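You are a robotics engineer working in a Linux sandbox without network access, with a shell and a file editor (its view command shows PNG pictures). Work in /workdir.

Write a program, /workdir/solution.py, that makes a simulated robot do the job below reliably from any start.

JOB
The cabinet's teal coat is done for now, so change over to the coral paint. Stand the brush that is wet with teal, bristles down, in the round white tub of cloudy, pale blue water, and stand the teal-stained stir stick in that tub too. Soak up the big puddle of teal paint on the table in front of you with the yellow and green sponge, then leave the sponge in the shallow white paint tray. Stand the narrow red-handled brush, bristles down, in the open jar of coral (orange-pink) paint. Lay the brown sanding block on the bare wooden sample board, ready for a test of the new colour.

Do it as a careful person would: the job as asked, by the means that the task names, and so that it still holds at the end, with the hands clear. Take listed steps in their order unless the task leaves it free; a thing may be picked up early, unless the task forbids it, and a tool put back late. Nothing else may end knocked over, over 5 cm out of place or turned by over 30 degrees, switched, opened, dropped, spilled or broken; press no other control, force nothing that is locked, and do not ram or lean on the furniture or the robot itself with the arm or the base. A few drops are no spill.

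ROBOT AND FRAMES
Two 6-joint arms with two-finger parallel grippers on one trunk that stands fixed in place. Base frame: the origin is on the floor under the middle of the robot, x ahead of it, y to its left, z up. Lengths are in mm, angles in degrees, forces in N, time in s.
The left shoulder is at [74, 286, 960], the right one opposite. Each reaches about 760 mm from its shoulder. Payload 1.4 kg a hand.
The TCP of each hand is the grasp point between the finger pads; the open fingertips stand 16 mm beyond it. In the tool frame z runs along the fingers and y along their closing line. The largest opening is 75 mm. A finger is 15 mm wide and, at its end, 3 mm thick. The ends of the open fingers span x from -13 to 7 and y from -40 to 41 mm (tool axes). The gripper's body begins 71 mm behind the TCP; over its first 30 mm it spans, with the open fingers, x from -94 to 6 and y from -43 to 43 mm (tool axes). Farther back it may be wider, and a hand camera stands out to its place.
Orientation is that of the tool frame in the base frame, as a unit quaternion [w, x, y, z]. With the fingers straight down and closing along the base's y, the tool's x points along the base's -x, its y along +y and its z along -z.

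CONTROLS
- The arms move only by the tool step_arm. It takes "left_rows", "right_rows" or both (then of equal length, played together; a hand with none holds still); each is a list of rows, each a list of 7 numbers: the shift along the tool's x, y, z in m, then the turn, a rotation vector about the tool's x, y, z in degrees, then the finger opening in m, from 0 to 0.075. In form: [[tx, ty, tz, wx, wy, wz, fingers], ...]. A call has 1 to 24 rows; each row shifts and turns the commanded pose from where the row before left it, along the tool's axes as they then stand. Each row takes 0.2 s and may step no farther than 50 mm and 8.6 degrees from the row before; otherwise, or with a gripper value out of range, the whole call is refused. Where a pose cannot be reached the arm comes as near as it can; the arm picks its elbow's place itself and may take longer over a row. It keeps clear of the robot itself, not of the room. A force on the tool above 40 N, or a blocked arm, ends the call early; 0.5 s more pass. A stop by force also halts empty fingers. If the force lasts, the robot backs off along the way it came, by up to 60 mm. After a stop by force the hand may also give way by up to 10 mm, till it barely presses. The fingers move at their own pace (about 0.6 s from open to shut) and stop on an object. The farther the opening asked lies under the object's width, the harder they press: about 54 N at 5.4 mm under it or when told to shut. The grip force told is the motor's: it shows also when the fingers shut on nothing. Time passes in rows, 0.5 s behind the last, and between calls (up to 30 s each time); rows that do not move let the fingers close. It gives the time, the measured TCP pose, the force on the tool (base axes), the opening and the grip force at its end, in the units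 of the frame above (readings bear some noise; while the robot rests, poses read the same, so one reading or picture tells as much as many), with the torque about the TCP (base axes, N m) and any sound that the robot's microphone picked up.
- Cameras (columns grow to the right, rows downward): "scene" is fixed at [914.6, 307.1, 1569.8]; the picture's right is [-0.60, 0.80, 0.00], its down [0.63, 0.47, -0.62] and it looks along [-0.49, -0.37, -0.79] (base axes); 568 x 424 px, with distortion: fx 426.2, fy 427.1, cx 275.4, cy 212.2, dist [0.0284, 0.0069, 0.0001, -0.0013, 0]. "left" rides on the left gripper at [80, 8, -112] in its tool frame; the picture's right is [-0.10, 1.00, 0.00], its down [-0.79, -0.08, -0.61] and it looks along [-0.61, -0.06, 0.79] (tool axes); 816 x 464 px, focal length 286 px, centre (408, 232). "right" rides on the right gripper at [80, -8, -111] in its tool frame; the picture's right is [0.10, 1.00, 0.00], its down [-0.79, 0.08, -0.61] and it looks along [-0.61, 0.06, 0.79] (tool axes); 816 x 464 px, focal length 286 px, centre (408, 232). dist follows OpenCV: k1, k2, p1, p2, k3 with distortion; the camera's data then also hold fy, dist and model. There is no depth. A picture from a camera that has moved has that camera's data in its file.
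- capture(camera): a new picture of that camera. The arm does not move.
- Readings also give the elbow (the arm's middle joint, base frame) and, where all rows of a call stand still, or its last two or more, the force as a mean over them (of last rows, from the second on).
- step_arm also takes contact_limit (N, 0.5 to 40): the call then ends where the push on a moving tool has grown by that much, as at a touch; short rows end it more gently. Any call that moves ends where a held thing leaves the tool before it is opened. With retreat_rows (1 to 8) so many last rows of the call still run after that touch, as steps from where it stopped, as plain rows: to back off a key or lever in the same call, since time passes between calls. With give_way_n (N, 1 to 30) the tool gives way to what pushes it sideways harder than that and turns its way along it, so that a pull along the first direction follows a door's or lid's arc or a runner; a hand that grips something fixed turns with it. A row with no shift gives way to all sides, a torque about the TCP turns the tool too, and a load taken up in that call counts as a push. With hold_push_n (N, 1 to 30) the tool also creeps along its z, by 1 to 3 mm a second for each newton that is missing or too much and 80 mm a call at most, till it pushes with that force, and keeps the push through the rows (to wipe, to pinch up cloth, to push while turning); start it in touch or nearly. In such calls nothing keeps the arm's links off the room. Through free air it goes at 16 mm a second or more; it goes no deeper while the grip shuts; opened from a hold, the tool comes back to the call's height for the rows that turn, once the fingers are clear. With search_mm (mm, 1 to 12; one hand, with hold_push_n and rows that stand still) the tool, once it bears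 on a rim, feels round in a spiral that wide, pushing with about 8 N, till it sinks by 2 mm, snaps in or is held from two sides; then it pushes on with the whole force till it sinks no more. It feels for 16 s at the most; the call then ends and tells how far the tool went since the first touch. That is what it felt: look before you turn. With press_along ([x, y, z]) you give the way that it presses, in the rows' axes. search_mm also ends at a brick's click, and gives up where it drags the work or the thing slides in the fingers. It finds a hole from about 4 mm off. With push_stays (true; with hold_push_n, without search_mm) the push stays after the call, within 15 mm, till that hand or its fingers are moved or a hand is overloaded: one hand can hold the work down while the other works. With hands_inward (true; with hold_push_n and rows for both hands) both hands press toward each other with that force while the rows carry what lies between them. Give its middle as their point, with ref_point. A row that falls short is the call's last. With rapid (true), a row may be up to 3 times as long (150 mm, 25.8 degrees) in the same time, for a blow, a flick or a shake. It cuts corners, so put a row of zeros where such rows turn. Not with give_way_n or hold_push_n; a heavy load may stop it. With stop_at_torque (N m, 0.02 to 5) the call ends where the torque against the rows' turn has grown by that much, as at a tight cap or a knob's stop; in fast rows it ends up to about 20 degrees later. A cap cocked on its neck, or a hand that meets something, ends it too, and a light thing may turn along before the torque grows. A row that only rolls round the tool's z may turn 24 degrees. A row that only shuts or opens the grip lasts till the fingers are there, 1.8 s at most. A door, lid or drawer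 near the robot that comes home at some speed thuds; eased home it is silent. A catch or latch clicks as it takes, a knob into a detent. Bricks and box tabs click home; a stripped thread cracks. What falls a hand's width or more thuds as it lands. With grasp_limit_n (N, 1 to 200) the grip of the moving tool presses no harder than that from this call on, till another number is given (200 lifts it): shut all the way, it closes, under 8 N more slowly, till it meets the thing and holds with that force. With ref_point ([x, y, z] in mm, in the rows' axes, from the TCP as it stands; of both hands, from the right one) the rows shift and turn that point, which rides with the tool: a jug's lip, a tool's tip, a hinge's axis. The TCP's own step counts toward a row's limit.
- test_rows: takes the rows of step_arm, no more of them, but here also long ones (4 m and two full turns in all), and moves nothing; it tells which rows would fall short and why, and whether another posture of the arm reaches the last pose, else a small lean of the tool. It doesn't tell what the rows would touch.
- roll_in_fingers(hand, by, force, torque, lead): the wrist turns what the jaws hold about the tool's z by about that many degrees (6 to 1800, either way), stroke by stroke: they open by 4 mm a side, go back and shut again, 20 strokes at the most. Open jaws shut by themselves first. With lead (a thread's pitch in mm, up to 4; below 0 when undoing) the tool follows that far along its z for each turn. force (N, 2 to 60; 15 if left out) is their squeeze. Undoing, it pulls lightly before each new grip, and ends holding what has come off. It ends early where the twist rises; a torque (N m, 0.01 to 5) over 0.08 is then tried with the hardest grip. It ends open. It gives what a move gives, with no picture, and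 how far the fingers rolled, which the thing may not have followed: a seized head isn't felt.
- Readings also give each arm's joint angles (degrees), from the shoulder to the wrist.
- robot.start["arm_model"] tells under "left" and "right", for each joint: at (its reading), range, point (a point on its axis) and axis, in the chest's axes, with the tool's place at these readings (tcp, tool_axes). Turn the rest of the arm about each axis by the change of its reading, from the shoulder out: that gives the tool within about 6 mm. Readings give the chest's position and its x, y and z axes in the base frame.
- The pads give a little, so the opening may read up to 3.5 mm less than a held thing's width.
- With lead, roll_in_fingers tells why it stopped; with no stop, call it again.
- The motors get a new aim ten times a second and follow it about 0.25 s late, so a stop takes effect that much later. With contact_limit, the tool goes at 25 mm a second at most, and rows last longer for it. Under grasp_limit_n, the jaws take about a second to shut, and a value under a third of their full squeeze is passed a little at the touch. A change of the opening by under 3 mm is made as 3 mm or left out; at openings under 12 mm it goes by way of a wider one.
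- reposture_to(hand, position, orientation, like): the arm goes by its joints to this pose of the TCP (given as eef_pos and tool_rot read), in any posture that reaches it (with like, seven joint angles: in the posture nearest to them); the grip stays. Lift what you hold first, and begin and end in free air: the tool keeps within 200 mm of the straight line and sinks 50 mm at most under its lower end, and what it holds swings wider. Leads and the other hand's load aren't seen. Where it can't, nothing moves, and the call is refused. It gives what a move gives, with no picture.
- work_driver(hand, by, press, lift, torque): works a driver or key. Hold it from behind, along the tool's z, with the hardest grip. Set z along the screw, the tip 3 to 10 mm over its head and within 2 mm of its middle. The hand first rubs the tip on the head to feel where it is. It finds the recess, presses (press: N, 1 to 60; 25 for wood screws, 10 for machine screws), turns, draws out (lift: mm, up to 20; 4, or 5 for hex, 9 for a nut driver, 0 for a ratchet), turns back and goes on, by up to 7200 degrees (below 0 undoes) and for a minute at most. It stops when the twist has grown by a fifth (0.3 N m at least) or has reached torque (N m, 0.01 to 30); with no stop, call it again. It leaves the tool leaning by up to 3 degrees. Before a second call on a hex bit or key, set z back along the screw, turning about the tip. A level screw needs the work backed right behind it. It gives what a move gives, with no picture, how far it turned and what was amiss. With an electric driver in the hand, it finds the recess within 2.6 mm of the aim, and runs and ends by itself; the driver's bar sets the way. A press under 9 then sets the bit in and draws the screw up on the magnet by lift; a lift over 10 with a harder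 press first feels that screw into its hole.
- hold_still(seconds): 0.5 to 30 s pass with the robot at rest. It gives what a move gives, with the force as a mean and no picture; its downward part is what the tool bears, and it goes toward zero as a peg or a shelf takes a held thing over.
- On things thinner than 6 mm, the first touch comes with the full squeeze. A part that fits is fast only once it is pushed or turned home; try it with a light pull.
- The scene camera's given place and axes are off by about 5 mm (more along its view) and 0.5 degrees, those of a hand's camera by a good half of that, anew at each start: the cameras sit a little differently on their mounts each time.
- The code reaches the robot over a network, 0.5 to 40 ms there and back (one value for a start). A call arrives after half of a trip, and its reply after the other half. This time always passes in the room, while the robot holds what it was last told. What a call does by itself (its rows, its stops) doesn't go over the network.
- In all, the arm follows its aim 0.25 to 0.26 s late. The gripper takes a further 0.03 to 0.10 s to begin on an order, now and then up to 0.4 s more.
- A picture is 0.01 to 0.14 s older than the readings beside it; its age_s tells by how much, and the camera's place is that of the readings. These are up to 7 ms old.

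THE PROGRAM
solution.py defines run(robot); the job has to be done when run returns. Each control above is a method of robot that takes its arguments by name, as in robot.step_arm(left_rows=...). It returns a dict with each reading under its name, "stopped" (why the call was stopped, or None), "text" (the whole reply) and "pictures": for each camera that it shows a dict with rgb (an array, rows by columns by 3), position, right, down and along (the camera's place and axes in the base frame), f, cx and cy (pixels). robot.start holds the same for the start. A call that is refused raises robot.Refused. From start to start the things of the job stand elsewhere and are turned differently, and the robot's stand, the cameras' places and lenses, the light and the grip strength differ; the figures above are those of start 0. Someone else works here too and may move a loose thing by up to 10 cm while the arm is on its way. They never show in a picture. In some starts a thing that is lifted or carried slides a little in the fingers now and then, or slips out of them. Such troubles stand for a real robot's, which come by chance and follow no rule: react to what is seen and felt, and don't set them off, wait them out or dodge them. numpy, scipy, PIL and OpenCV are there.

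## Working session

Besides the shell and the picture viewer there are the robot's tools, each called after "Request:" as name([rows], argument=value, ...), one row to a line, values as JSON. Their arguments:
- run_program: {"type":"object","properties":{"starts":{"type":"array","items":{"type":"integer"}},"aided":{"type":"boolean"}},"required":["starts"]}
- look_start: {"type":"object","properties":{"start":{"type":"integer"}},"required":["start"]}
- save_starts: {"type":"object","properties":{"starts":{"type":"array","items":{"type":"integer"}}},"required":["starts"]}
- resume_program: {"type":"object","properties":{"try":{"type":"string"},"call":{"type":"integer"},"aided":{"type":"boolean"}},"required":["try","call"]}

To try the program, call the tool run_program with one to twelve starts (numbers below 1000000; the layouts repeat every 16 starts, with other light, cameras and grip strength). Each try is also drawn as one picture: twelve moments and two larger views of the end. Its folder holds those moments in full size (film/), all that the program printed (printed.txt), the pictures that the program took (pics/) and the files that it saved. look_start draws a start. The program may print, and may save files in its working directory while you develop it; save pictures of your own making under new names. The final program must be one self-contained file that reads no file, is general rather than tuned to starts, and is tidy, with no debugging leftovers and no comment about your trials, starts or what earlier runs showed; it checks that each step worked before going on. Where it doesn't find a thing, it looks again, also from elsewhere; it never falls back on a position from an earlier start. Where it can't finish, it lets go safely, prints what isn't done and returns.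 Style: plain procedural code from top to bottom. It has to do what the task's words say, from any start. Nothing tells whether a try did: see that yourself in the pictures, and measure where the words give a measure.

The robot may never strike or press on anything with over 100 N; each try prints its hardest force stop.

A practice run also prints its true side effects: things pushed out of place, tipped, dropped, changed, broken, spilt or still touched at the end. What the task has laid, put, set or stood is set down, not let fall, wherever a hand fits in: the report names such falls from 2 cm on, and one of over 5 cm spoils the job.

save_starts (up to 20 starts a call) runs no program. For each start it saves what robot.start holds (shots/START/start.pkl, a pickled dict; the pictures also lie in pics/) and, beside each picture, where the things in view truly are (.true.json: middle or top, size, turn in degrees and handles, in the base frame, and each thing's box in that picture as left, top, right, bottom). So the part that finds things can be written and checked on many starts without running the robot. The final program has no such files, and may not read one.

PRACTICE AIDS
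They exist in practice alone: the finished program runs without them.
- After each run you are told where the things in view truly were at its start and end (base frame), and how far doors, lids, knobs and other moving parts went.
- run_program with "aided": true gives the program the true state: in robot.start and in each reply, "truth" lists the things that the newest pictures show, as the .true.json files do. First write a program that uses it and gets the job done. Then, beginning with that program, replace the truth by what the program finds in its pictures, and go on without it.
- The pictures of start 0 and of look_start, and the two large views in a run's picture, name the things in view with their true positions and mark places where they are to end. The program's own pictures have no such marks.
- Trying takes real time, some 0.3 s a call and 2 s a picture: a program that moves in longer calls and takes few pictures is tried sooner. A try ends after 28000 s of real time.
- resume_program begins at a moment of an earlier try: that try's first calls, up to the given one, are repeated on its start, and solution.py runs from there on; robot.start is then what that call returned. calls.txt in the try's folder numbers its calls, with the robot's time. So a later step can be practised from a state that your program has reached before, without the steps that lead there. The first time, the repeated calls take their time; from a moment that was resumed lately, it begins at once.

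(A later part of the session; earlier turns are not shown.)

```bash
cd /workdir; cat > dev/kin0.py <<'E'
import numpy as np, cv2, pickle, time
from scipy.spatial.transform import Rotation
np.set_printoptions(precision=1,suppress=True,linewidth=160)
SIDE={'left':1.0,'right':-1.0}
R0=np.array([[0,0,1.],[0,1,0],[-1,0,0]])
LOW=np.array([-148,-88,-70,-88,-88,-118.]);HIGH=np.array([148,118,85,88,88,118.])
def rot(axis,deg):
    a=np.asarray(axis,float); return cv2.Rodrigues(a/np.linalg.norm(a)*np.radians(deg))[0]
X,Y,Z=np.eye(3)
def fk(h,a):
    R=rot(Z,a[0]);p=np.array([60,300*SIDE[h],960.])+R@[20,0,0]
    R=R@rot(Y,a[1]);p=p+R@[0,0,264]
    R=R@rot(Y,a[2]);p=p+R@[245,0,60]
    R=R@rot(Y,a[3]);p=p+R@[74,0,0]
    R=R@rot(Z,a[4])@rot(X,a[5])@R0
    return p+R@[44,0,166.3],R
def ik(h,p,R):
    w=p-R@[44,0,166.3]-[60,300*SIDE[h],960]
    a0=np.degrees(np.arctan2(w[1],w[0]));Q=rot(Z,-a0)@R
    yaw=np.degrees(np.arcsin(np.clip(Q[1,2],-1,1)));pit=np.arctan2(-Q[2,2],Q[0,2])
    M=rot(Z,-yaw)@rot(Y,-np.degrees(pit))@Q@R0.T
    r=np.hypot(w[0],w[1])-20-74*np.cos(pit);z=w[2]+74*np.sin(pit);d=np.hypot(r,z);L=252.24
    c=(264**2+d*d-L*L)/(2*264*d);e=(264**2+L*L-d*d)/(2*264*L)
    if abs(c)>1 or abs(e)>1: return None
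    a1=90-np.degrees(np.arctan2(z,r)+np.arccos(c));a2=103.76-np.degrees(np.arccos(e))
    return np.array([a0,a1,a2,np.degrees(pit)-a1-a2,yaw,np.degrees(np.arctan2(M[2,1],M[1,1]))])
def margin(a): return -99 if a is None else min((a-LOW).min(),(HIGH-a).min())
def joints(r,h):
    q=r[h+'_joint angles'];s=SIDE[h]
    return np.array([-s*q[0],q[1],q[3]-90,q[4],s*(q[5]-90),-s*q[6]])
def pose(r,h): return np.array(r[h+'_eef_pos'],float),Rotation.from_quat(r[h+'_tool_rot'],scalar_first=True).as_matrix()
def orient(az,pitch,roll,yaw=0): return rot(Z,az)@rot(Y,pitch)@rot(Z,yaw)@rot(X,roll)@R0
CMD={};GRIP={'left':75,'right':75}
def rows_for(h,path):
    rows=[];p,R=CMD[h]
    for p1,R1 in path:
        rows.append([*map(float,R.T@(p1-p)/1000),*map(float,np.degrees(cv2.Rodrigues(R.T@R1)[0].ravel())),GRIP[h]/1000]);p,R=p1,R1
    return rows
def play(robot,h,path,**kw):
    for i in range(0,len(path),24):
        part=path[i:i+24]
        r=robot.step_arm(**{h+'_rows':rows_for(h,part)},**kw)
        CMD[h]=part[-1]
        if r['stopped']:
            print('STOP',r['stopped']);CMD[h]=pose(r,h);break
    return r
def jpath(h,p,R,mm=40,deg=8):
    a0=ik(h,*CMD[h]);a1=ik(h,p,R);n=1
    while True:
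        path=[fk(h,a0+(a1-a0)*t) for t in np.linspace(0,1,n+1)]
        if all(np.linalg.norm(a[0]-b[0])<mm and np.degrees(np.linalg.norm(cv2.Rodrigues(a[1].T@b[1])[0]))<deg for a,b in zip(path,path[1:])): return path[1:]
        n+=1
def lpath(h,p,R,mm=40,deg=8):
    p0,R0_=CMD[h];w=cv2.Rodrigues(R0_.T@R)[0]
    n=int(max(np.linalg.norm(p-p0)/mm,np.degrees(np.linalg.norm(w))/deg))+1
    return [(p0+(p-p0)*t,R0_@cv2.Rodrigues(w*t)[0]) for t in np.arange(1,n+1)/n]
E
cat > dev/t.py <<'E'
exec(open('dev/kin0.py').read())
for s in (0,2,5):
  st=pickle.load(open(f'shots/{s}/start.pkl','rb'))
  for h in SIDE:
    print(joints(st,h),ik(h,*pose(st,h)),fk(h,joints(st,h))[0],st[h+'_eef_pos'])
rng=np.random.default_rng(0)
for i in range(5):
    a=rng.uniform(LOW,HIGH)*[.5,.3,1,1,1,1];print(a,ik('left',*fk('left',a)))
E
python3 dev/t.py
cat > dev/exp1.py <<'E'
LOG=[]
def snap(robot,r,cam):
    c=robot.capture(camera=cam)
    LOG.append(dict(cam=cam,pic=c['pictures'][cam],truth=c.get('truth'),read={k:v for k,v in r.items() if k not in('pictures','truth')},cmd=dict(CMD)))
    pickle.dump(LOG,open('log.pkl','wb'))
def run(robot):
    st=robot.start
    for h in SIDE: CMD[h]=pose(st,h)
    T={t['name']:t for t in st['truth']}
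    rng=np.random.default_rng(int(abs(st['left_eef_pos'][1])*10))
    park=lambda h:(np.array([230,470*SIDE[h],1000.]),orient(30*SIDE[h],80,0))
    for h in SIDE: r=play(robot,h,jpath(h,*park(h)))
    snap(robot,r,'scene')
    for h,names in (('right',['wet paint brush','used stir stick','wax sponge','white paint tray','brush water tub']),('left',['narrow paint brush','sanding block','bare sample board','coral paint jar'])):
        for n in names:
            c=np.array(T[n]['centre']);k=0
            for tr in range(4000):
                az=np.degrees(np.arctan2(c[1]-300*SIDE[h],c[0]-60))
                R=orient(az,rng.uniform(10,90),rng.uniform(-110,110)*(k%2),rng.uniform(-20,20))
                p=c+[rng.uniform(-120,30),rng.uniform(-60,60),0];p[2]=rng.uniform(860,940)
                if margin(ik(h,p,R))<8: continue
                cam=p+R@[80,0,-112];d=R.T@(c-cam);d/=np.linalg.norm(d)
                ang=np.degrees(np.arctan2(-d[0],d[2]))
                if not(8<ang<36 and abs(d[1])<0.4): continue
                path=jpath(h,p,R)
                if min((pp+RR@v)[2] for pp,RR in path for v in ([0,0,16],[110,0,-112],[-94,0,-71],[0,50,-60],[0,-50,-60]))<845: continue
                r=play(robot,h,path+[path[-1]]);snap(robot,r,h)
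                print(h,n,p,np.array(r[h+'_eef_pos'])-p,joints(r,h)-ik(h,p,R),r[h+'_ft_force']);k+=1
                if k==3: break
        r=play(robot,h,jpath(h,*park(h)))
    snap(robot,r,'scene')
E
cat dev/kin0.py dev/exp1.py > solution.py
```

```text
[-44.7  18.6 -14.7  85.7  -0.2 -44.3] [-44.7  18.6 -14.7  85.6  -0.2 -44.3] [ 267.5   50.6 1013. ] [267.8, 50.6, 1013.0]
[19.6 -2.5  4.7 87.7  0.3 19.8] [19.6 -2.5  4.7 87.7  0.3 19.9] [ 256.9 -213.1 1034. ] [256.9, -212.9, 1033.9]
[-43.5  16.1 -11.3  84.8  -0.4 -43.2] [-43.5  16.1 -11.3  84.7  -0.4 -43.1] [ 264.8   62.6 1012.6] [265.0, 62.6, 1012.3]
[-37.4   4.6   3.   81.9  -0.7 -37.3] [-37.4   4.7   3.   81.9  -0.7 -37.3] [ 248.4 -480.1 1010. ] [248.3, -480.2, 1009.6]
[-44.   17.3 -12.8  85.3  -0.3 -43.8] [-44.   17.2 -12.7  85.2  -0.2 -43.8] [ 265.9   57.6 1012.4] [265.9, 57.8, 1012.2]
[-39.9   4.4   3.3  82.1  -0.7 -39.8] [-39.9   4.3   3.3  82.1  -0.7 -39.7] [ 238.7 -488.7 1009.8] [238.6, -488.7, 1009.9]
[ 20.3  -9.7 -63.6 -85.1  55.1  97.4] [-159.7   -7.9  -61.9   48.3  -55.1  -82.6]
[  15.8   18.7   14.3   76.6   55.6 -117.4] [  15.8   18.7   14.3   76.6   55.6 -117.4]
[ 52.9 -24.3  43.1 -57.1  63.9   9.8] [ 52.9 -24.3  43.1 -57.1  63.9   9.8]
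[-29.6  -0.3 -65.6 -66.1  30.   34.7] [-29.6  -0.3 -65.6 -66.1  30.   34.7]
[17.1 -2.7 84.6 84.6 32.7 35.5] [17.1 -2.7 84.6 84.6 32.7 35.5]
```

Request:
run_program(starts=[1,2,3,7], aided=true)

```text
start 1: the program ran to its end; ended at 76 s after 60 calls; force stops 0; side effects: none; picture: runs/003_start1/film.png
truly, at the start (base frame, mm): wet paint brush middle [400.0, -238.0, 727.0], turned -90.0 degrees; brush water tub middle [653.0, -48.0, 770.0], turned 176.0 degrees; used stir stick middle [480.0, -280.0, 722.0], turned -90.0 degrees; wax sponge middle [540.0, -230.0, 736.0]; white paint tray middle [668.0, -255.0, 730.0], turned 89.0 degrees; sanding block middle [499.0, 249.0, 735.0], turned -90.0 degrees; bare sample board middle [676.0, 150.0, 727.0], turned 178.0 degrees; narrow paint brush middle [428.0, 311.0, 725.0], turned -97.0 degrees; coral paint jar middle [495.0, 65.0, 754.0], turned -30.0 degrees
truly, at the end (base frame, mm): wet paint brush middle [400.0, -238.0, 727.0], turned -90.0 degrees; brush water tub middle [653.0, -48.0, 770.0], turned 176.0 degrees; used stir stick middle [480.0, -280.0, 722.0], turned -90.0 degrees; wax sponge middle [540.0, -230.0, 736.0]; white paint tray middle [668.0, -255.0, 730.0], turned 89.0 degrees; sanding block middle [499.0, 249.0, 735.0], turned -90.0 degrees; bare sample board middle [676.0, 150.0, 727.0], turned 178.0 degrees; narrow paint brush middle [428.0, 311.0, 725.0], turned -97.0 degrees; coral paint jar middle [495.0, 65.0, 754.0], turned -30.0 degrees; coral paint jar lid middle [450.0, 750.0, 727.0], turned -90.0 degrees
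truly, parts that move: hair dryer switch slides from 0 (shut) to 26 (open) mm: -0 at the start, -0 to -0 on the way, -0 at the end
ht used stir stick [ 397.8 -265.5  935.6] [ 0.8  1.  -1.6] [-0.1  0.7 -0.6  0.7  0.4  0.4] [3.2, 0.4, -0.8]
right used stir stick [ 384.5 -224.3  933.4] [ 0.  -0.   0.4] [ 0.3 -0.2  0.2 -0.2 -0.5 -0.1] [-0.7, -0.4, 0.7]
right wax sponge [ 524.8 -213.9  864.4] [-3.2  0.3 -0.5] [ 0.  -1.7  3.4 -1.7  0.5 -0.1] [-9.9, -4.3, -2.2]
right wax sponge [ 427.7 -267.   907.9] [ 4.8 -0.5  2.6] [ 0.1  0.7 -1.4  0.7 -0.3 -0.1] [4.1, 1.6, 1.1]
right wax sponge [ 470.4 -271.9  901.7] [ 0.4 -1.7  1.2] [-0.1 -0.4  0.3 -0.4 -0.3  0.3] [-4.3, -0.8, -1.6]
right white paint tray [ 621.8 -231.5  885. ] [ 0.8 -3.9  0.5] [-0.3 -1.2  2.4 -1.8 -0.2 -0.4] [-14.8, -1.9, -2.0]
right white paint tray [ 591.1 -314.   895.8] [ 1.3  0.4 -5. ] [ 0.2  0.8 -1.1  1.1 -0.5  0.2] [3.3, 0.0, -0.3]
right white paint tray [ 606.8 -304.3  904.7] [ 1.9 -0.3  4.8] [-0.2 -0.3 -0.5  0.1  0.5  0.1] [-14.2, -1.5, -3.3]
right brush water tub [639.1 -86.2 869.5] [0.9 1.7 4.8] [ 0.2 -0.5  0.2 -0.4 -0.4  0.6] [-12.2, -3.8, -1.6]
right brush water tub [566.4   4.8 869.2] [ -1.4  -0.2 -12.2] [ 0.   1.4 -0.3  0.2  0.2 -0.1] [4.9, 2.6, -1.9]
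right brush water tub [547.  -77.2 886.3] [-1.1 -0.7 -9.2] [ 0.1  0.8  0.6 -0.8 -0.4  0.2] [3.6, 1.5, -1.6]
left narrow paint brush [347.4 362.4 908.2] [ 1.6 -3.   1.9] [-0.2 -0.4 -0.1 -0.  -0.6 -0.2] [0.2, 0.9, 1.4]
left narrow paint brush [349.5 271.1 899.1] [ 0.2  0.4 -1.1] [-0.1  0.3 -0.1 -0.1  0.3 -0.2] [2.9, 0.9, 0.8]
left narrow paint brush [327.8 251.7 910.2] [-2.2 -0.5 -1.4] [ 0.1 -0.4  0.8 -0.4 -0.3 -0.7] [-2.9, 0.9, -0.6]
left sanding block [482.3 291.7 932.7] [-1.7  2.1  4.4] [ 0.1 -0.7  0.1  0.3  0.5 -0.3] [-7.1, -1.9, -1.0]
left sanding block [493.9 303.9 914.6] [-1.7  3.  -4.2] [ 0.6  0.4  0.2  0.  -0.4 -0.2] [5.5, 1.1, 0.0]
left sanding block [497.4 251.9 899.2] [0.1 3.2 3.8] [ 0.5 -1.   0.8 -0.4 -0.5  0.6] [-5.3, 0.3, 0.2]
left bare sample board [612.9 189.1 893.8] [-1.6  2.3 -7. ] [ 0.3  0.7  0.   0.3 -0.4  0.3] [5.8, -0.6, -0.3]
left bare sample board [560.5 140.2 924.8] [ 1.6  0.8 -7. ] [ 0.3  1.  -0.3 -0.2 -0.4 -0.4] [2.0, -1.3, -0.7]
left bare sample board [628.6 202.9 869.4] [-0.7  0.2  3.6] [-0.1 -1.   1.1 -0.6  0.3 -0. ] [0.2, -0.9, 1.1]
left coral paint jar [446.6  66.  883.9] [-0.7 -3.4 -6.4] [-0.2  0.7  0.1 -0.7 -0.3 -0.3] [6.8, -6.0, -0.6]
left coral paint jar [470.7 113.6 885.1] [0.5 2.  4.5] [ 0.2 -0.6 -0.   0.3  0.4  0.1] [-1.5, 0.1, 0.7]
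left coral paint jar [395.7  33.2 937.5] [-0.3  0.5 -3.5] [ 0.3  0.7 -0.4  0.5 -0.6 -0.3] [6.3, -4.9, 2.1]

start 2: the program ran to its end; ended at 72 s after 60 calls; force stops 0; side effects: none; picture: runs/003_start2/film.png
truly, at the start (base frame, mm): wet paint brush middle [450.0, -238.0, 727.0], turned -90.0 degrees; brush water tub middle [680.0, -22.0, 770.0], turned 70.0 degrees; used stir stick middle [511.0, -337.0, 722.0], turned 81.0 degrees; wax sponge middle [594.0, -224.0, 736.0]; white paint tray middle [731.0, -267.0, 730.0], turned -86.0 degrees; sanding block middle [559.0, 344.0, 735.0], turned -102.0 degrees; bare sample board middle [770.0, 189.0, 727.0], turned 108.0 degrees; narrow paint brush middle [509.0, 155.0, 725.0], turned 174.0 degrees; coral paint jar middle [515.0, 24.0, 754.0], turned -129.0 degrees
truly, at the end (base frame, mm): wet paint brush middle [450.0, -238.0, 727.0], turned -90.0 degrees; brush water tub middle [680.0, -22.0, 770.0], turned 70.0 degrees; used stir stick middle [511.0, -337.0, 722.0], turned 81.0 degrees; wax sponge middle [594.0, -224.0, 736.0]; white paint tray middle [731.0, -267.0, 730.0], turned -86.0 degrees; sanding block middle [559.0, 344.0, 735.0], turned -102.0 degrees; bare sample board middle [770.0, 189.0, 727.0], turned 108.0 degrees; narrow paint brush middle [509.0, 155.0, 725.0], turned 174.0 degrees; coral paint jar middle [515.0, 24.0, 754.0], turned -129.0 degrees
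truly, parts that move: hair dryer switch slides from 0 (shut) to 26 (open) mm: -0 at the start, -0 to -0 on the way, -0 at the end
 stick [ 391.4 -308.1  860.5] [-0.5  0.5 -0.6] [ 0.4  0.1 -0.5  0.9 -0.7 -0.5] [3.5, -0.1, -1.0]
right used stir stick [ 427.8 -325.6  894.2] [-0.9  0.1  2.3] [-0.2 -0.7  0.6 -0.3  0.2  0.2] [-5.0, 1.1, -1.0]
right wax sponge [ 560.4 -188.8  930.6] [-1.   2.4  3.9] [ 0.2 -1.4  1.8 -1.   0.3 -0. ] [3.6, 0.4, 2.6]
right wax sponge [ 542.3 -180.3  916.5] [ 1.1  1.9 -5.4] [ 0.2  1.1 -0.6  0.3 -0.3 -0.2] [5.3, 1.4, 0.2]
right wax sponge [ 496.7 -176.   895.9] [ 1.3 -0.2 -1.1] [-0.1  0.2 -0.2 -0.2  0.2  0.2] [0.4, -0.2, -0.4]
right white paint tray [ 618.8 -265.8  887.1] [ 0.9 -1.2  4.3] [-0.  -0.7  0.6 -0.6 -0.3  0.4] [-7.7, -0.1, -2.0]
right white paint tray [ 632.  -305.4  923.9] [ 1.5 -0.8  4.9] [ 0.  -0.1 -0.9  0.4 -0.6 -0.1] [-13.0, 2.0, -2.4]
right white paint tray [ 635.1 -312.6  878.5] [-0.5 -1.1 -5.7] [-0.3  0.9 -0.5  0.3  0.2  0.2] [7.6, -0.6, 0.9]
right brush water tub [598.7 -38.5 878.9] [-1.8  0.3 -9. ] [ 0.1  0.9 -0.1  0.3  0.1 -0.2] [4.8, 2.1, -0.5]
right brush water tub [586.  -61.9 874. ] [-1.2  2.   4.7] [ 0.3 -1.1  1.1 -0.7 -0.3  0.3] [-7.4, -2.8, -0.5]
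right brush water tub [587.9 -35.4 864.2] [-3.   0.1 -9.7] [ 0.2  0.8  0.1  0.2 -0.4 -0.2] [4.7, 2.2, -0.3]
left narrow paint brush [394.2 210.1 908.3] [ 0.9 -1.2  3.9] [-0.3 -0.6 -0.1  0.   0.3 -0.1] [0.2, 0.2, 1.1]
left narrow paint brush [446.5 188.7 881.5] [-2.1  2.   0.4] [ 0.2 -0.5  0.4  0.2 -0.1 -0.1] [-2.5, 1.6, 0.0]
left narrow paint brush [459.2 214.3 868.6] [-2.1 -0.6  1.5] [-0.1 -0.8  0.9 -0.4 -0.3  0.5] [-4.3, 1.0, -0.2]
left sanding block [489.1 372.3 890. ] [-1.   0.2 -5.8] [ 0.   0.8 -0.1  0.2  0.3 -0.2] [3.5, 0.4, -0.5]
left sanding block [520.1 392.  869.8] [-3.9  1.   2.3] [ 0.3 -0.8  0.6  0.4 -0.3 -0.3] [-4.6, -0.8, -0.2]
left sanding block [488.3 289.5 884. ] [-3.9  1.8 -8. ] [ 0.3  0.7  0.7 -0.2 -0.4  0.5] [-0.4, 0.1, -2.3]
left bare sample board [660.9 241.5 870.6] [0.6 1.3 5.4] [ 0.2 -1.   1.  -0.7 -0.2 -0.4] [-15.1, 1.0, -1.6]
left bare sample board [711.9 203.5 879.6] [ -1.5   2.1 -10.2] [ 0.1  0.8  0.1  0.1 -0.1 -0.2] [6.3, -2.2, -2.0]
left bare sample board [654.4 210.5 880.2] [ -2.6  -1.2 -11.7] [-0.3  0.7  1.  -0.9  0.4  0.3] [3.6, -1.7, -1.8]
left coral paint jar [397.2  56.4 891.1] [ 0.4 -2.1 -4.3] [-0.2  1.  -0.6  0.1  0.  -0.1] [1.5, -0.7, -0.4]
left coral paint jar [516.5  -9.3 890.3] [-1.1  1.2  4.2] [-0.  -0.9  0.8 -0.3  0.2  0.3] [0.6, -0.3, 0.2]
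left coral paint jar [418.6 -10.3 910.8] [ -1.5   2.8 -10.8] [ 0.1  0.7  1.1 -0.5  0.4 -0.4] [-0.1, 0.0, -1.1]

start 3: the program ran to its end; ended at 83 s after 60 calls; force stops 0; side effects: none; picture: runs/003_start3/film.png
truly, at the start (base frame, mm): wet paint brush middle [400.0, -238.0, 727.0], turned -90.0 degrees; brush water tub middle [645.0, -77.0, 770.0], turned -88.0 degrees; used stir stick middle [468.0, -278.0, 722.0], turned 84.0 degrees; wax sponge middle [530.0, -232.0, 736.0]; white paint tray middle [670.0, -240.0, 730.0], turned -90.0 degrees; sanding block middle [469.0, 227.0, 735.0], turned 92.0 degrees; bare sample board middle [631.0, 260.0, 727.0], turned 177.0 degrees; narrow paint brush middle [400.0, 259.0, 725.0], turned -84.0 degrees; coral paint jar middle [666.0, 94.0, 754.0], turned -61.0 degrees
truly, at the end (base frame, mm): wet paint brush middle [400.0, -238.0, 727.0], turned -90.0 degrees; brush water tub middle [645.0, -77.0, 770.0], turned -88.0 degrees; used stir stick middle [468.0, -278.0, 722.0], turned 84.0 degrees; wax sponge middle [530.0, -232.0, 736.0]; white paint tray middle [670.0, -240.0, 730.0], turned -90.0 degrees; sanding block middle [469.0, 227.0, 735.0], turned 92.0 degrees; bare sample board middle [631.0, 260.0, 727.0], turned 177.0 degrees; narrow paint brush middle [400.0, 259.0, 725.0], turned -84.0 degrees; coral paint jar middle [666.0, 94.0, 754.0], turned -61.0 degrees; coral paint jar lid middle [450.0, 750.0, 727.0], turned -90.0 degrees
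truly, parts that move: hair dryer switch slides from 0 (shut) to 26 (open) mm: -0 at the start, -0 to -0 on the way, -0 at the end
t used stir stick [ 434.3 -285.   931.1] [ 0.1  0.3 -1.9] [ 0.2  0.4 -0.1  0.1 -0.4 -0.1] [3.1, -0.2, 0.4]
right used stir stick [ 356.7 -289.3  898.5] [-1.  -0.6  0. ] [ 0.1 -0.4  0.4 -0.2 -0.6  0.3] [-3.3, 1.2, 0.0]
right wax sponge [ 469.7 -254.3  872.5] [-3.5 -0.2  1.2] [-0.  -0.6  0.5  0.5  0.3 -0.1] [-4.4, -1.4, -0.6]
right wax sponge [ 543.4 -247.6  932. ] [-1.4  0.5  3.1] [ 0.1 -0.9  0.8 -0.5 -0.3 -0.3] [-5.0, 1.0, -1.2]
right wax sponge [ 425.  -191.1  939.7] [ 0.9 -0.2 -2.2] [-0.1  0.7 -0.5  0.4 -0.2  0.3] [4.5, -0.6, 0.0]
right white paint tray [ 587.3 -283.4  861.9] [-2.2  3.5  3.1] [ 0.3 -1.   1.  -0.3  0.2  0.3] [-5.3, 0.5, -0.3]
right white paint tray [ 585.6 -251.3  915.9] [0.1 1.6 4.2] [ 0.3 -0.6  0.2 -0.3 -0.3  0.3] [-1.2, 1.2, 0.0]
right white paint tray [ 568.2 -194.   874.5] [ 0.6 -0.3  4.8] [-0.  -0.6  0.2  0.   0.2 -0.2] [-6.6, -0.7, 0.1]
right brush water tub [577.9 -67.7 905.1] [-1.3  0.7 -8.1] [ 0.   0.7  0.2 -0.2  0.4  0.3] [10.1, 5.3, 0.9]
right brush water tub [658.2 -89.  862.7] [ -1.8   0.9 -10.1] [ 0.3  1.  -0.3  0.3 -0.6 -0.3] [10.6, 3.2, -3.5]
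right brush water tub [553.1 -20.7 889.3] [ 1.8 -1.2  4.3] [-0.1 -1.   1.3 -1.1 -0.3  0.4] [-4.2, -2.3, -0.2]
left narrow paint brush [317.3 226.7 865.6] [1.2 1.8 0.6] [ 0.4  0.4 -0.7  0.7  0.1  0.6] [3.2, 0.1, 0.2]
left narrow paint brush [391.6 211.8 878.3] [-1.5 -0.  -0.1] [ 0.1 -0.7  0.6 -0.4 -0.6 -0.2] [-2.1, 2.1, -0.3]
left narrow paint brush [351.  291.6 875.3] [ 0.8  0.9 -0.5] [ 0.1  0.5 -0.4  0.3 -0.1  0.7] [1.3, -0.8, 1.1]
left sanding block [364.2 197.6 883.5] [-0.6  2.  -0.8] [-0.  -0.5  0.6 -0.4  0.5  0.6] [-2.7, 0.7, -0.6]
left sanding block [363.5 242.  870.7] [ 1.  -1.1  2.2] [ 0.2 -0.3 -0.4  0.5 -0.6 -0.3] [0.6, -0.7, 2.1]
left sanding block [398.1 216.  919.7] [-2.   0.5  0.6] [-0.1 -0.8  0.9 -0.4  0.2  0.4] [-7.4, 0.7, -2.0]
left bare sample board [546.9 282.5 910.5] [-2.6  0.3  1.3] [-0.2 -0.7  0.7  0.1  0.6 -0.2] [-6.0, -0.4, -0.6]
left bare sample board [576.4 220.2 914. ] [1.4 1.7 5.9] [ 0.4 -0.5 -0.1 -0.2 -0.5  0.5] [-0.6, 0.0, 1.5]
left bare sample board [594.6 270.5 867.7] [ 0.3 -0.7  4.2] [-0.  -0.7  0.6 -0.4 -0.2 -0.3] [-4.8, 0.0, -0.1]
left coral paint jar [613.8 152.8 879.8] [-1.9 -1.3  4.4] [-0.1 -0.9  0.7  0.  -0.6  0.4] [-12.3, 4.2, -2.3]
left coral paint jar [556.9  96.  880.8] [-0.4  0.1 -5.9] [ 0.2  0.7 -0.5  0.8 -0.6  0.4] [4.3, -1.8, -1.6]
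left coral paint jar [554.4  68.4 882.8] [ 0.5 -0.7  3.8] [-0.1 -0.8  0.8 -0.7  0.  -0.1] [-7.0, 2.9, -0.9]

start 7: the program ran to its end; ended at 81 s after 60 calls; force stops 0; side effects: none; picture: runs/003_start7/film.png
truly, at the start (base frame, mm): wet paint brush middle [382.0, -255.0, 727.0], turned -72.0 degrees; brush water tub middle [640.0, -91.0, 770.0], turned 168.0 degrees; used stir stick middle [470.0, -422.0, 722.0], turned 12.0 degrees; wax sponge middle [520.0, -273.0, 736.0]; white paint tray middle [670.0, -240.0, 730.0], turned -90.0 degrees; sanding block middle [490.0, 137.0, 735.0], turned -79.0 degrees; bare sample board middle [667.0, 283.0, 727.0], turned -26.0 degrees; narrow paint brush middle [432.0, 256.0, 725.0], turned -169.0 degrees; coral paint jar middle [734.0, 54.0, 754.0], turned -42.0 degrees
truly, at the end (base frame, mm): wet paint brush middle [382.0, -255.0, 727.0], turned -72.0 degrees; brush water tub middle [640.0, -91.0, 770.0], turned 168.0 degrees; used stir stick middle [470.0, -422.0, 722.0], turned 12.0 degrees; wax sponge middle [520.0, -273.0, 736.0]; white paint tray middle [670.0, -240.0, 730.0], turned -90.0 degrees; sanding block middle [490.0, 137.0, 735.0], turned -79.0 degrees; bare sample board middle [667.0, 283.0, 727.0], turned -26.0 degrees; narrow paint brush middle [432.0, 256.0, 725.0], turned -169.0 degrees; coral paint jar middle [734.0, 54.0, 754.0], turned -42.0 degrees
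truly, parts that move: hair dryer switch slides from 0 (shut) to 26 (open) mm: -0 at the start, -0 to -0 on the way, -0 at the end

right used stir stick [ 381.  -374.7  881.8] [ 2.3  1.9 -1.8] [ 0.3  0.6 -0.3 -0.3  0.4 -0.3] [4.4, -0.8, 0.7]
right used stir stick [ 429.6 -466.2  901.9] [-0.5  1.4  1.5] [ 0.  -0.6  0.5 -0.1  0.3  0.4] [-5.6, 1.5, -1.8]
right wax sponge [ 503.  -286.8  861.7] [1.4 2.8 5.2] [ 0.2 -0.5 -0.5  0.5  0.2  0.1] [3.1, 1.1, 1.5]
right wax sponge [ 469.5 -257.   933.1] [ 1.2  1.5 -1.9] [ 0.3  0.7 -0.9  0.9 -0.2 -0.4] [3.8, 2.2, -1.1]
right wax sponge [ 499.2 -304.8  881.3] [-0.9  1.2  1.6] [ 0.2 -0.4  0.3 -0.1 -0.3  0.4] [-5.2, 0.2, -0.5]
right white paint tray [ 589.1 -218.1  924.8] [-0.8  0.8  3.1] [-0.1 -0.4  0.1  0.1  0.5  0. ] [-6.9, -2.1, -1.8]
right white paint tray [ 592.5 -251.7  881.7] [-0.3  0.5 -8.2] [-0.1  1.1 -0.7  0.7  0.7  0.4] [4.5, 0.7, 1.0]
right white paint tray [ 560.7 -229.3  926.3] [0.7 1.3 4. ] [ 0.2 -0.2 -0.5  0.2 -0.3 -0.5] [-3.4, 0.2, 0.6]
right brush water tub [533.1 -54.4 871. ] [ -6.4  -2.  -15.3] [-0.   1.1  0.9 -0.1  0.4 -0.1] [-0.3, -0.7, -2.8]
right brush water tub [582.5 -61.2 875. ] [0.  2.8 3.4] [ 0.2 -0.1 -0.4  0.   0.1 -0.4] [-5.7, -1.5, 0.5]
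right brush water tub [548.1 -96.1 906.3] [-0.7  2.  -6.6] [ 0.3  1.  -0.3  0.1 -0.5  0.4] [5.9, 3.0, 0.8]
left narrow paint brush [394.7 248.1 923.9] [-3.2  1.2 -0.2] [ 0.4 -0.5  0.6  0.2 -0.8  0.4] [-5.4, 1.7, -0.2]
left narrow paint brush [423.4 242.9 895.4] [-1.3  1.1  1.1] [ 0.3 -0.7  0.6 -0.3 -0.5 -0.2] [-4.3, 2.0, 0.3]
left narrow paint brush [318.1 200.7 926.4] [ 0.8  2.1 -0.5] [ 0.2  0.4 -0.3  0.4  0.4  0.2] [3.4, -1.5, 0.8]
left sanding block [411.9 170.2 923.6] [-3.1 -0.5  1.1] [-0.3 -0.7  0.5  0.1  0.3 -0.4] [-4.6, 0.7, -0.8]
left sanding block [448.4 167.  916.6] [-1.6 -2.5  3.1] [-0.4 -0.6  0.2  0.  -0.1  0.3] [-5.1, -0.4, 0.6]
left sanding block [396.4 180.  909.9] [ 0.7 -0.5 -2.9] [ 0.2  1.3 -1.1  0.8 -0.4 -0.2] [4.6, -2.1, 1.3]
left bare sample board [548.2 236.5 930.5] [-2.1  1.3  2. ] [ 0.  -0.5  0.1  0.5  0.3 -0.2] [-7.1, -0.9, -0.3]
left bare sample board [557.4 263.2 936.4] [ 0.4  1.4 -6. ] [ 0.2  1.  -0.5  0.5 -0.2 -0.5] [5.1, -1.7, -0.3]
left bare sample board [601.7 293.  892.5] [ 1.  -0.4  4.8] [-0.1 -0.5  0.1 -0.2  0.1  0.1] [-8.0, -0.4, -2.6]
left coral paint jar [662.7 109.4 877.6] [-1.   0.5  6. ] [ 0.2 -0.9  0.7  0.1 -0.5  0.3] [-8.1, 3.7, -1.0]
left coral paint jar [628.4  64.5 905.6] [-0.3 -1.2 -9.6] [-0.2  1.1 -0.5  0.4  0.2  0.3] [5.8, -2.3, -1.4]
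left coral paint jar [652.2  42.4 862.2] [2.3 1.1 6.3] [ 0.2 -0.2 -0.6  0.2 -0.4 -0.2] [-9.6, 4.6, -0.7]
```

```bash
cd /workdir; cat > dev/t.py <<'E'
import pickle,cv2,numpy as np
L=pickle.load(open('runs/003_start1/log.pkl','rb'))
ims=[e['pic']['rgb'][:,:,::-1].copy() for e in L if e['cam']!='scene']
for i,im in enumerate(ims): cv2.putText(im,str(i),(5,25),0,0.9,(0,0,255),2)
g=[ims[i] for i in (0,4,6,9,12,15,18,25)]
cv2.imwrite('dev/v.png',np.vstack([np.hstack(g[i:i+2]) for i in range(0,8,2)]))
print(L[3]['truth'])
E
python3 dev/t.py
```

```text
[{'name': 'wet paint brush', 'centre': [400.0, -238.0, 727.0], 'size': [228.0, 43.0, 14.0], 'yaw': -90.0, 'tilt': 0, 'foot_top_z': [719.0, 734.0]}, {'name': 'brush water tub', 'centre': [653.0, -48.0, 770.0], 'size': [116.0, 113.0, 100.0], 'yaw': 176.0, 'tilt': 0, 'foot_top_z': [720.0, 820.0]}, {'name': 'used stir stick', 'centre': [480.0, -280.0, 722.0], 'size': [200.0, 18.0, 4.0], 'yaw': -90.0, 'tilt': 0, 'foot_top_z': [720.0, 724.0]}, {'name': 'wax sponge', 'centre': [540.0, -230.0, 736.0], 'corners': [[585.0, -260.0, 723.0], [551.0, -177.0, 723.0], [495.0, -200.0, 723.0], [529.0, -283.0, 737.0]], 'top_z': 752.0}, {'name': 'white paint tray', 'centre': [668.0, -255.0, 730.0], 'size': [135.0, 120.0, 20.0], 'yaw': 89.0, 'tilt': 0, 'foot_top_z': [720.0, 740.0]}, {'name': 'sanding block', 'centre': [499.0, 249.0, 735.0], 'size': [110.0, 62.0, 30.0], 'yaw': -90.0, 'tilt': 0, 'foot_top_z': [720.0, 750.0]}, {'name': 'bare sample board', 'centre': [676.0, 150.0, 727.0], 'size': [180.0, 100.0, 14.0], 'yaw': 178.0, 'tilt': 0, 'foot_top_z': [720.0, 734.0]}, {'name': 'narrow paint brush', 'centre': [428.0, 311.0, 725.0], 'size': [228.0, 22.0, 10.0], 'yaw': -97.0, 'tilt': 0, 'foot_top_z': [719.0, 731.0]}, {'name': 'coral paint jar', 'centre':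 [495.0, 65.0, 754.0], 'size': [78.0, 78.0, 68.0], 'yaw': -30.0, 'tilt': 0, 'foot_top_z': [720.0, 788.0]}, {'name': 'open wax tin', 'centre': [675.0, -405.0, 735.0], 'size': [88.0, 88.0, 30.0], 'yaw': -90.0, 'tilt': 0, 'foot_top_z': [720.0, 750.0]}, {'name': 'coral paint jar lid', 'centre': [450.0, 750.0, 727.0], 'size': [82.0, 82.0, 14.0], 'yaw': -90.0, 'tilt': 0, 'foot_top_z': [720.0, 734.0]}]
```

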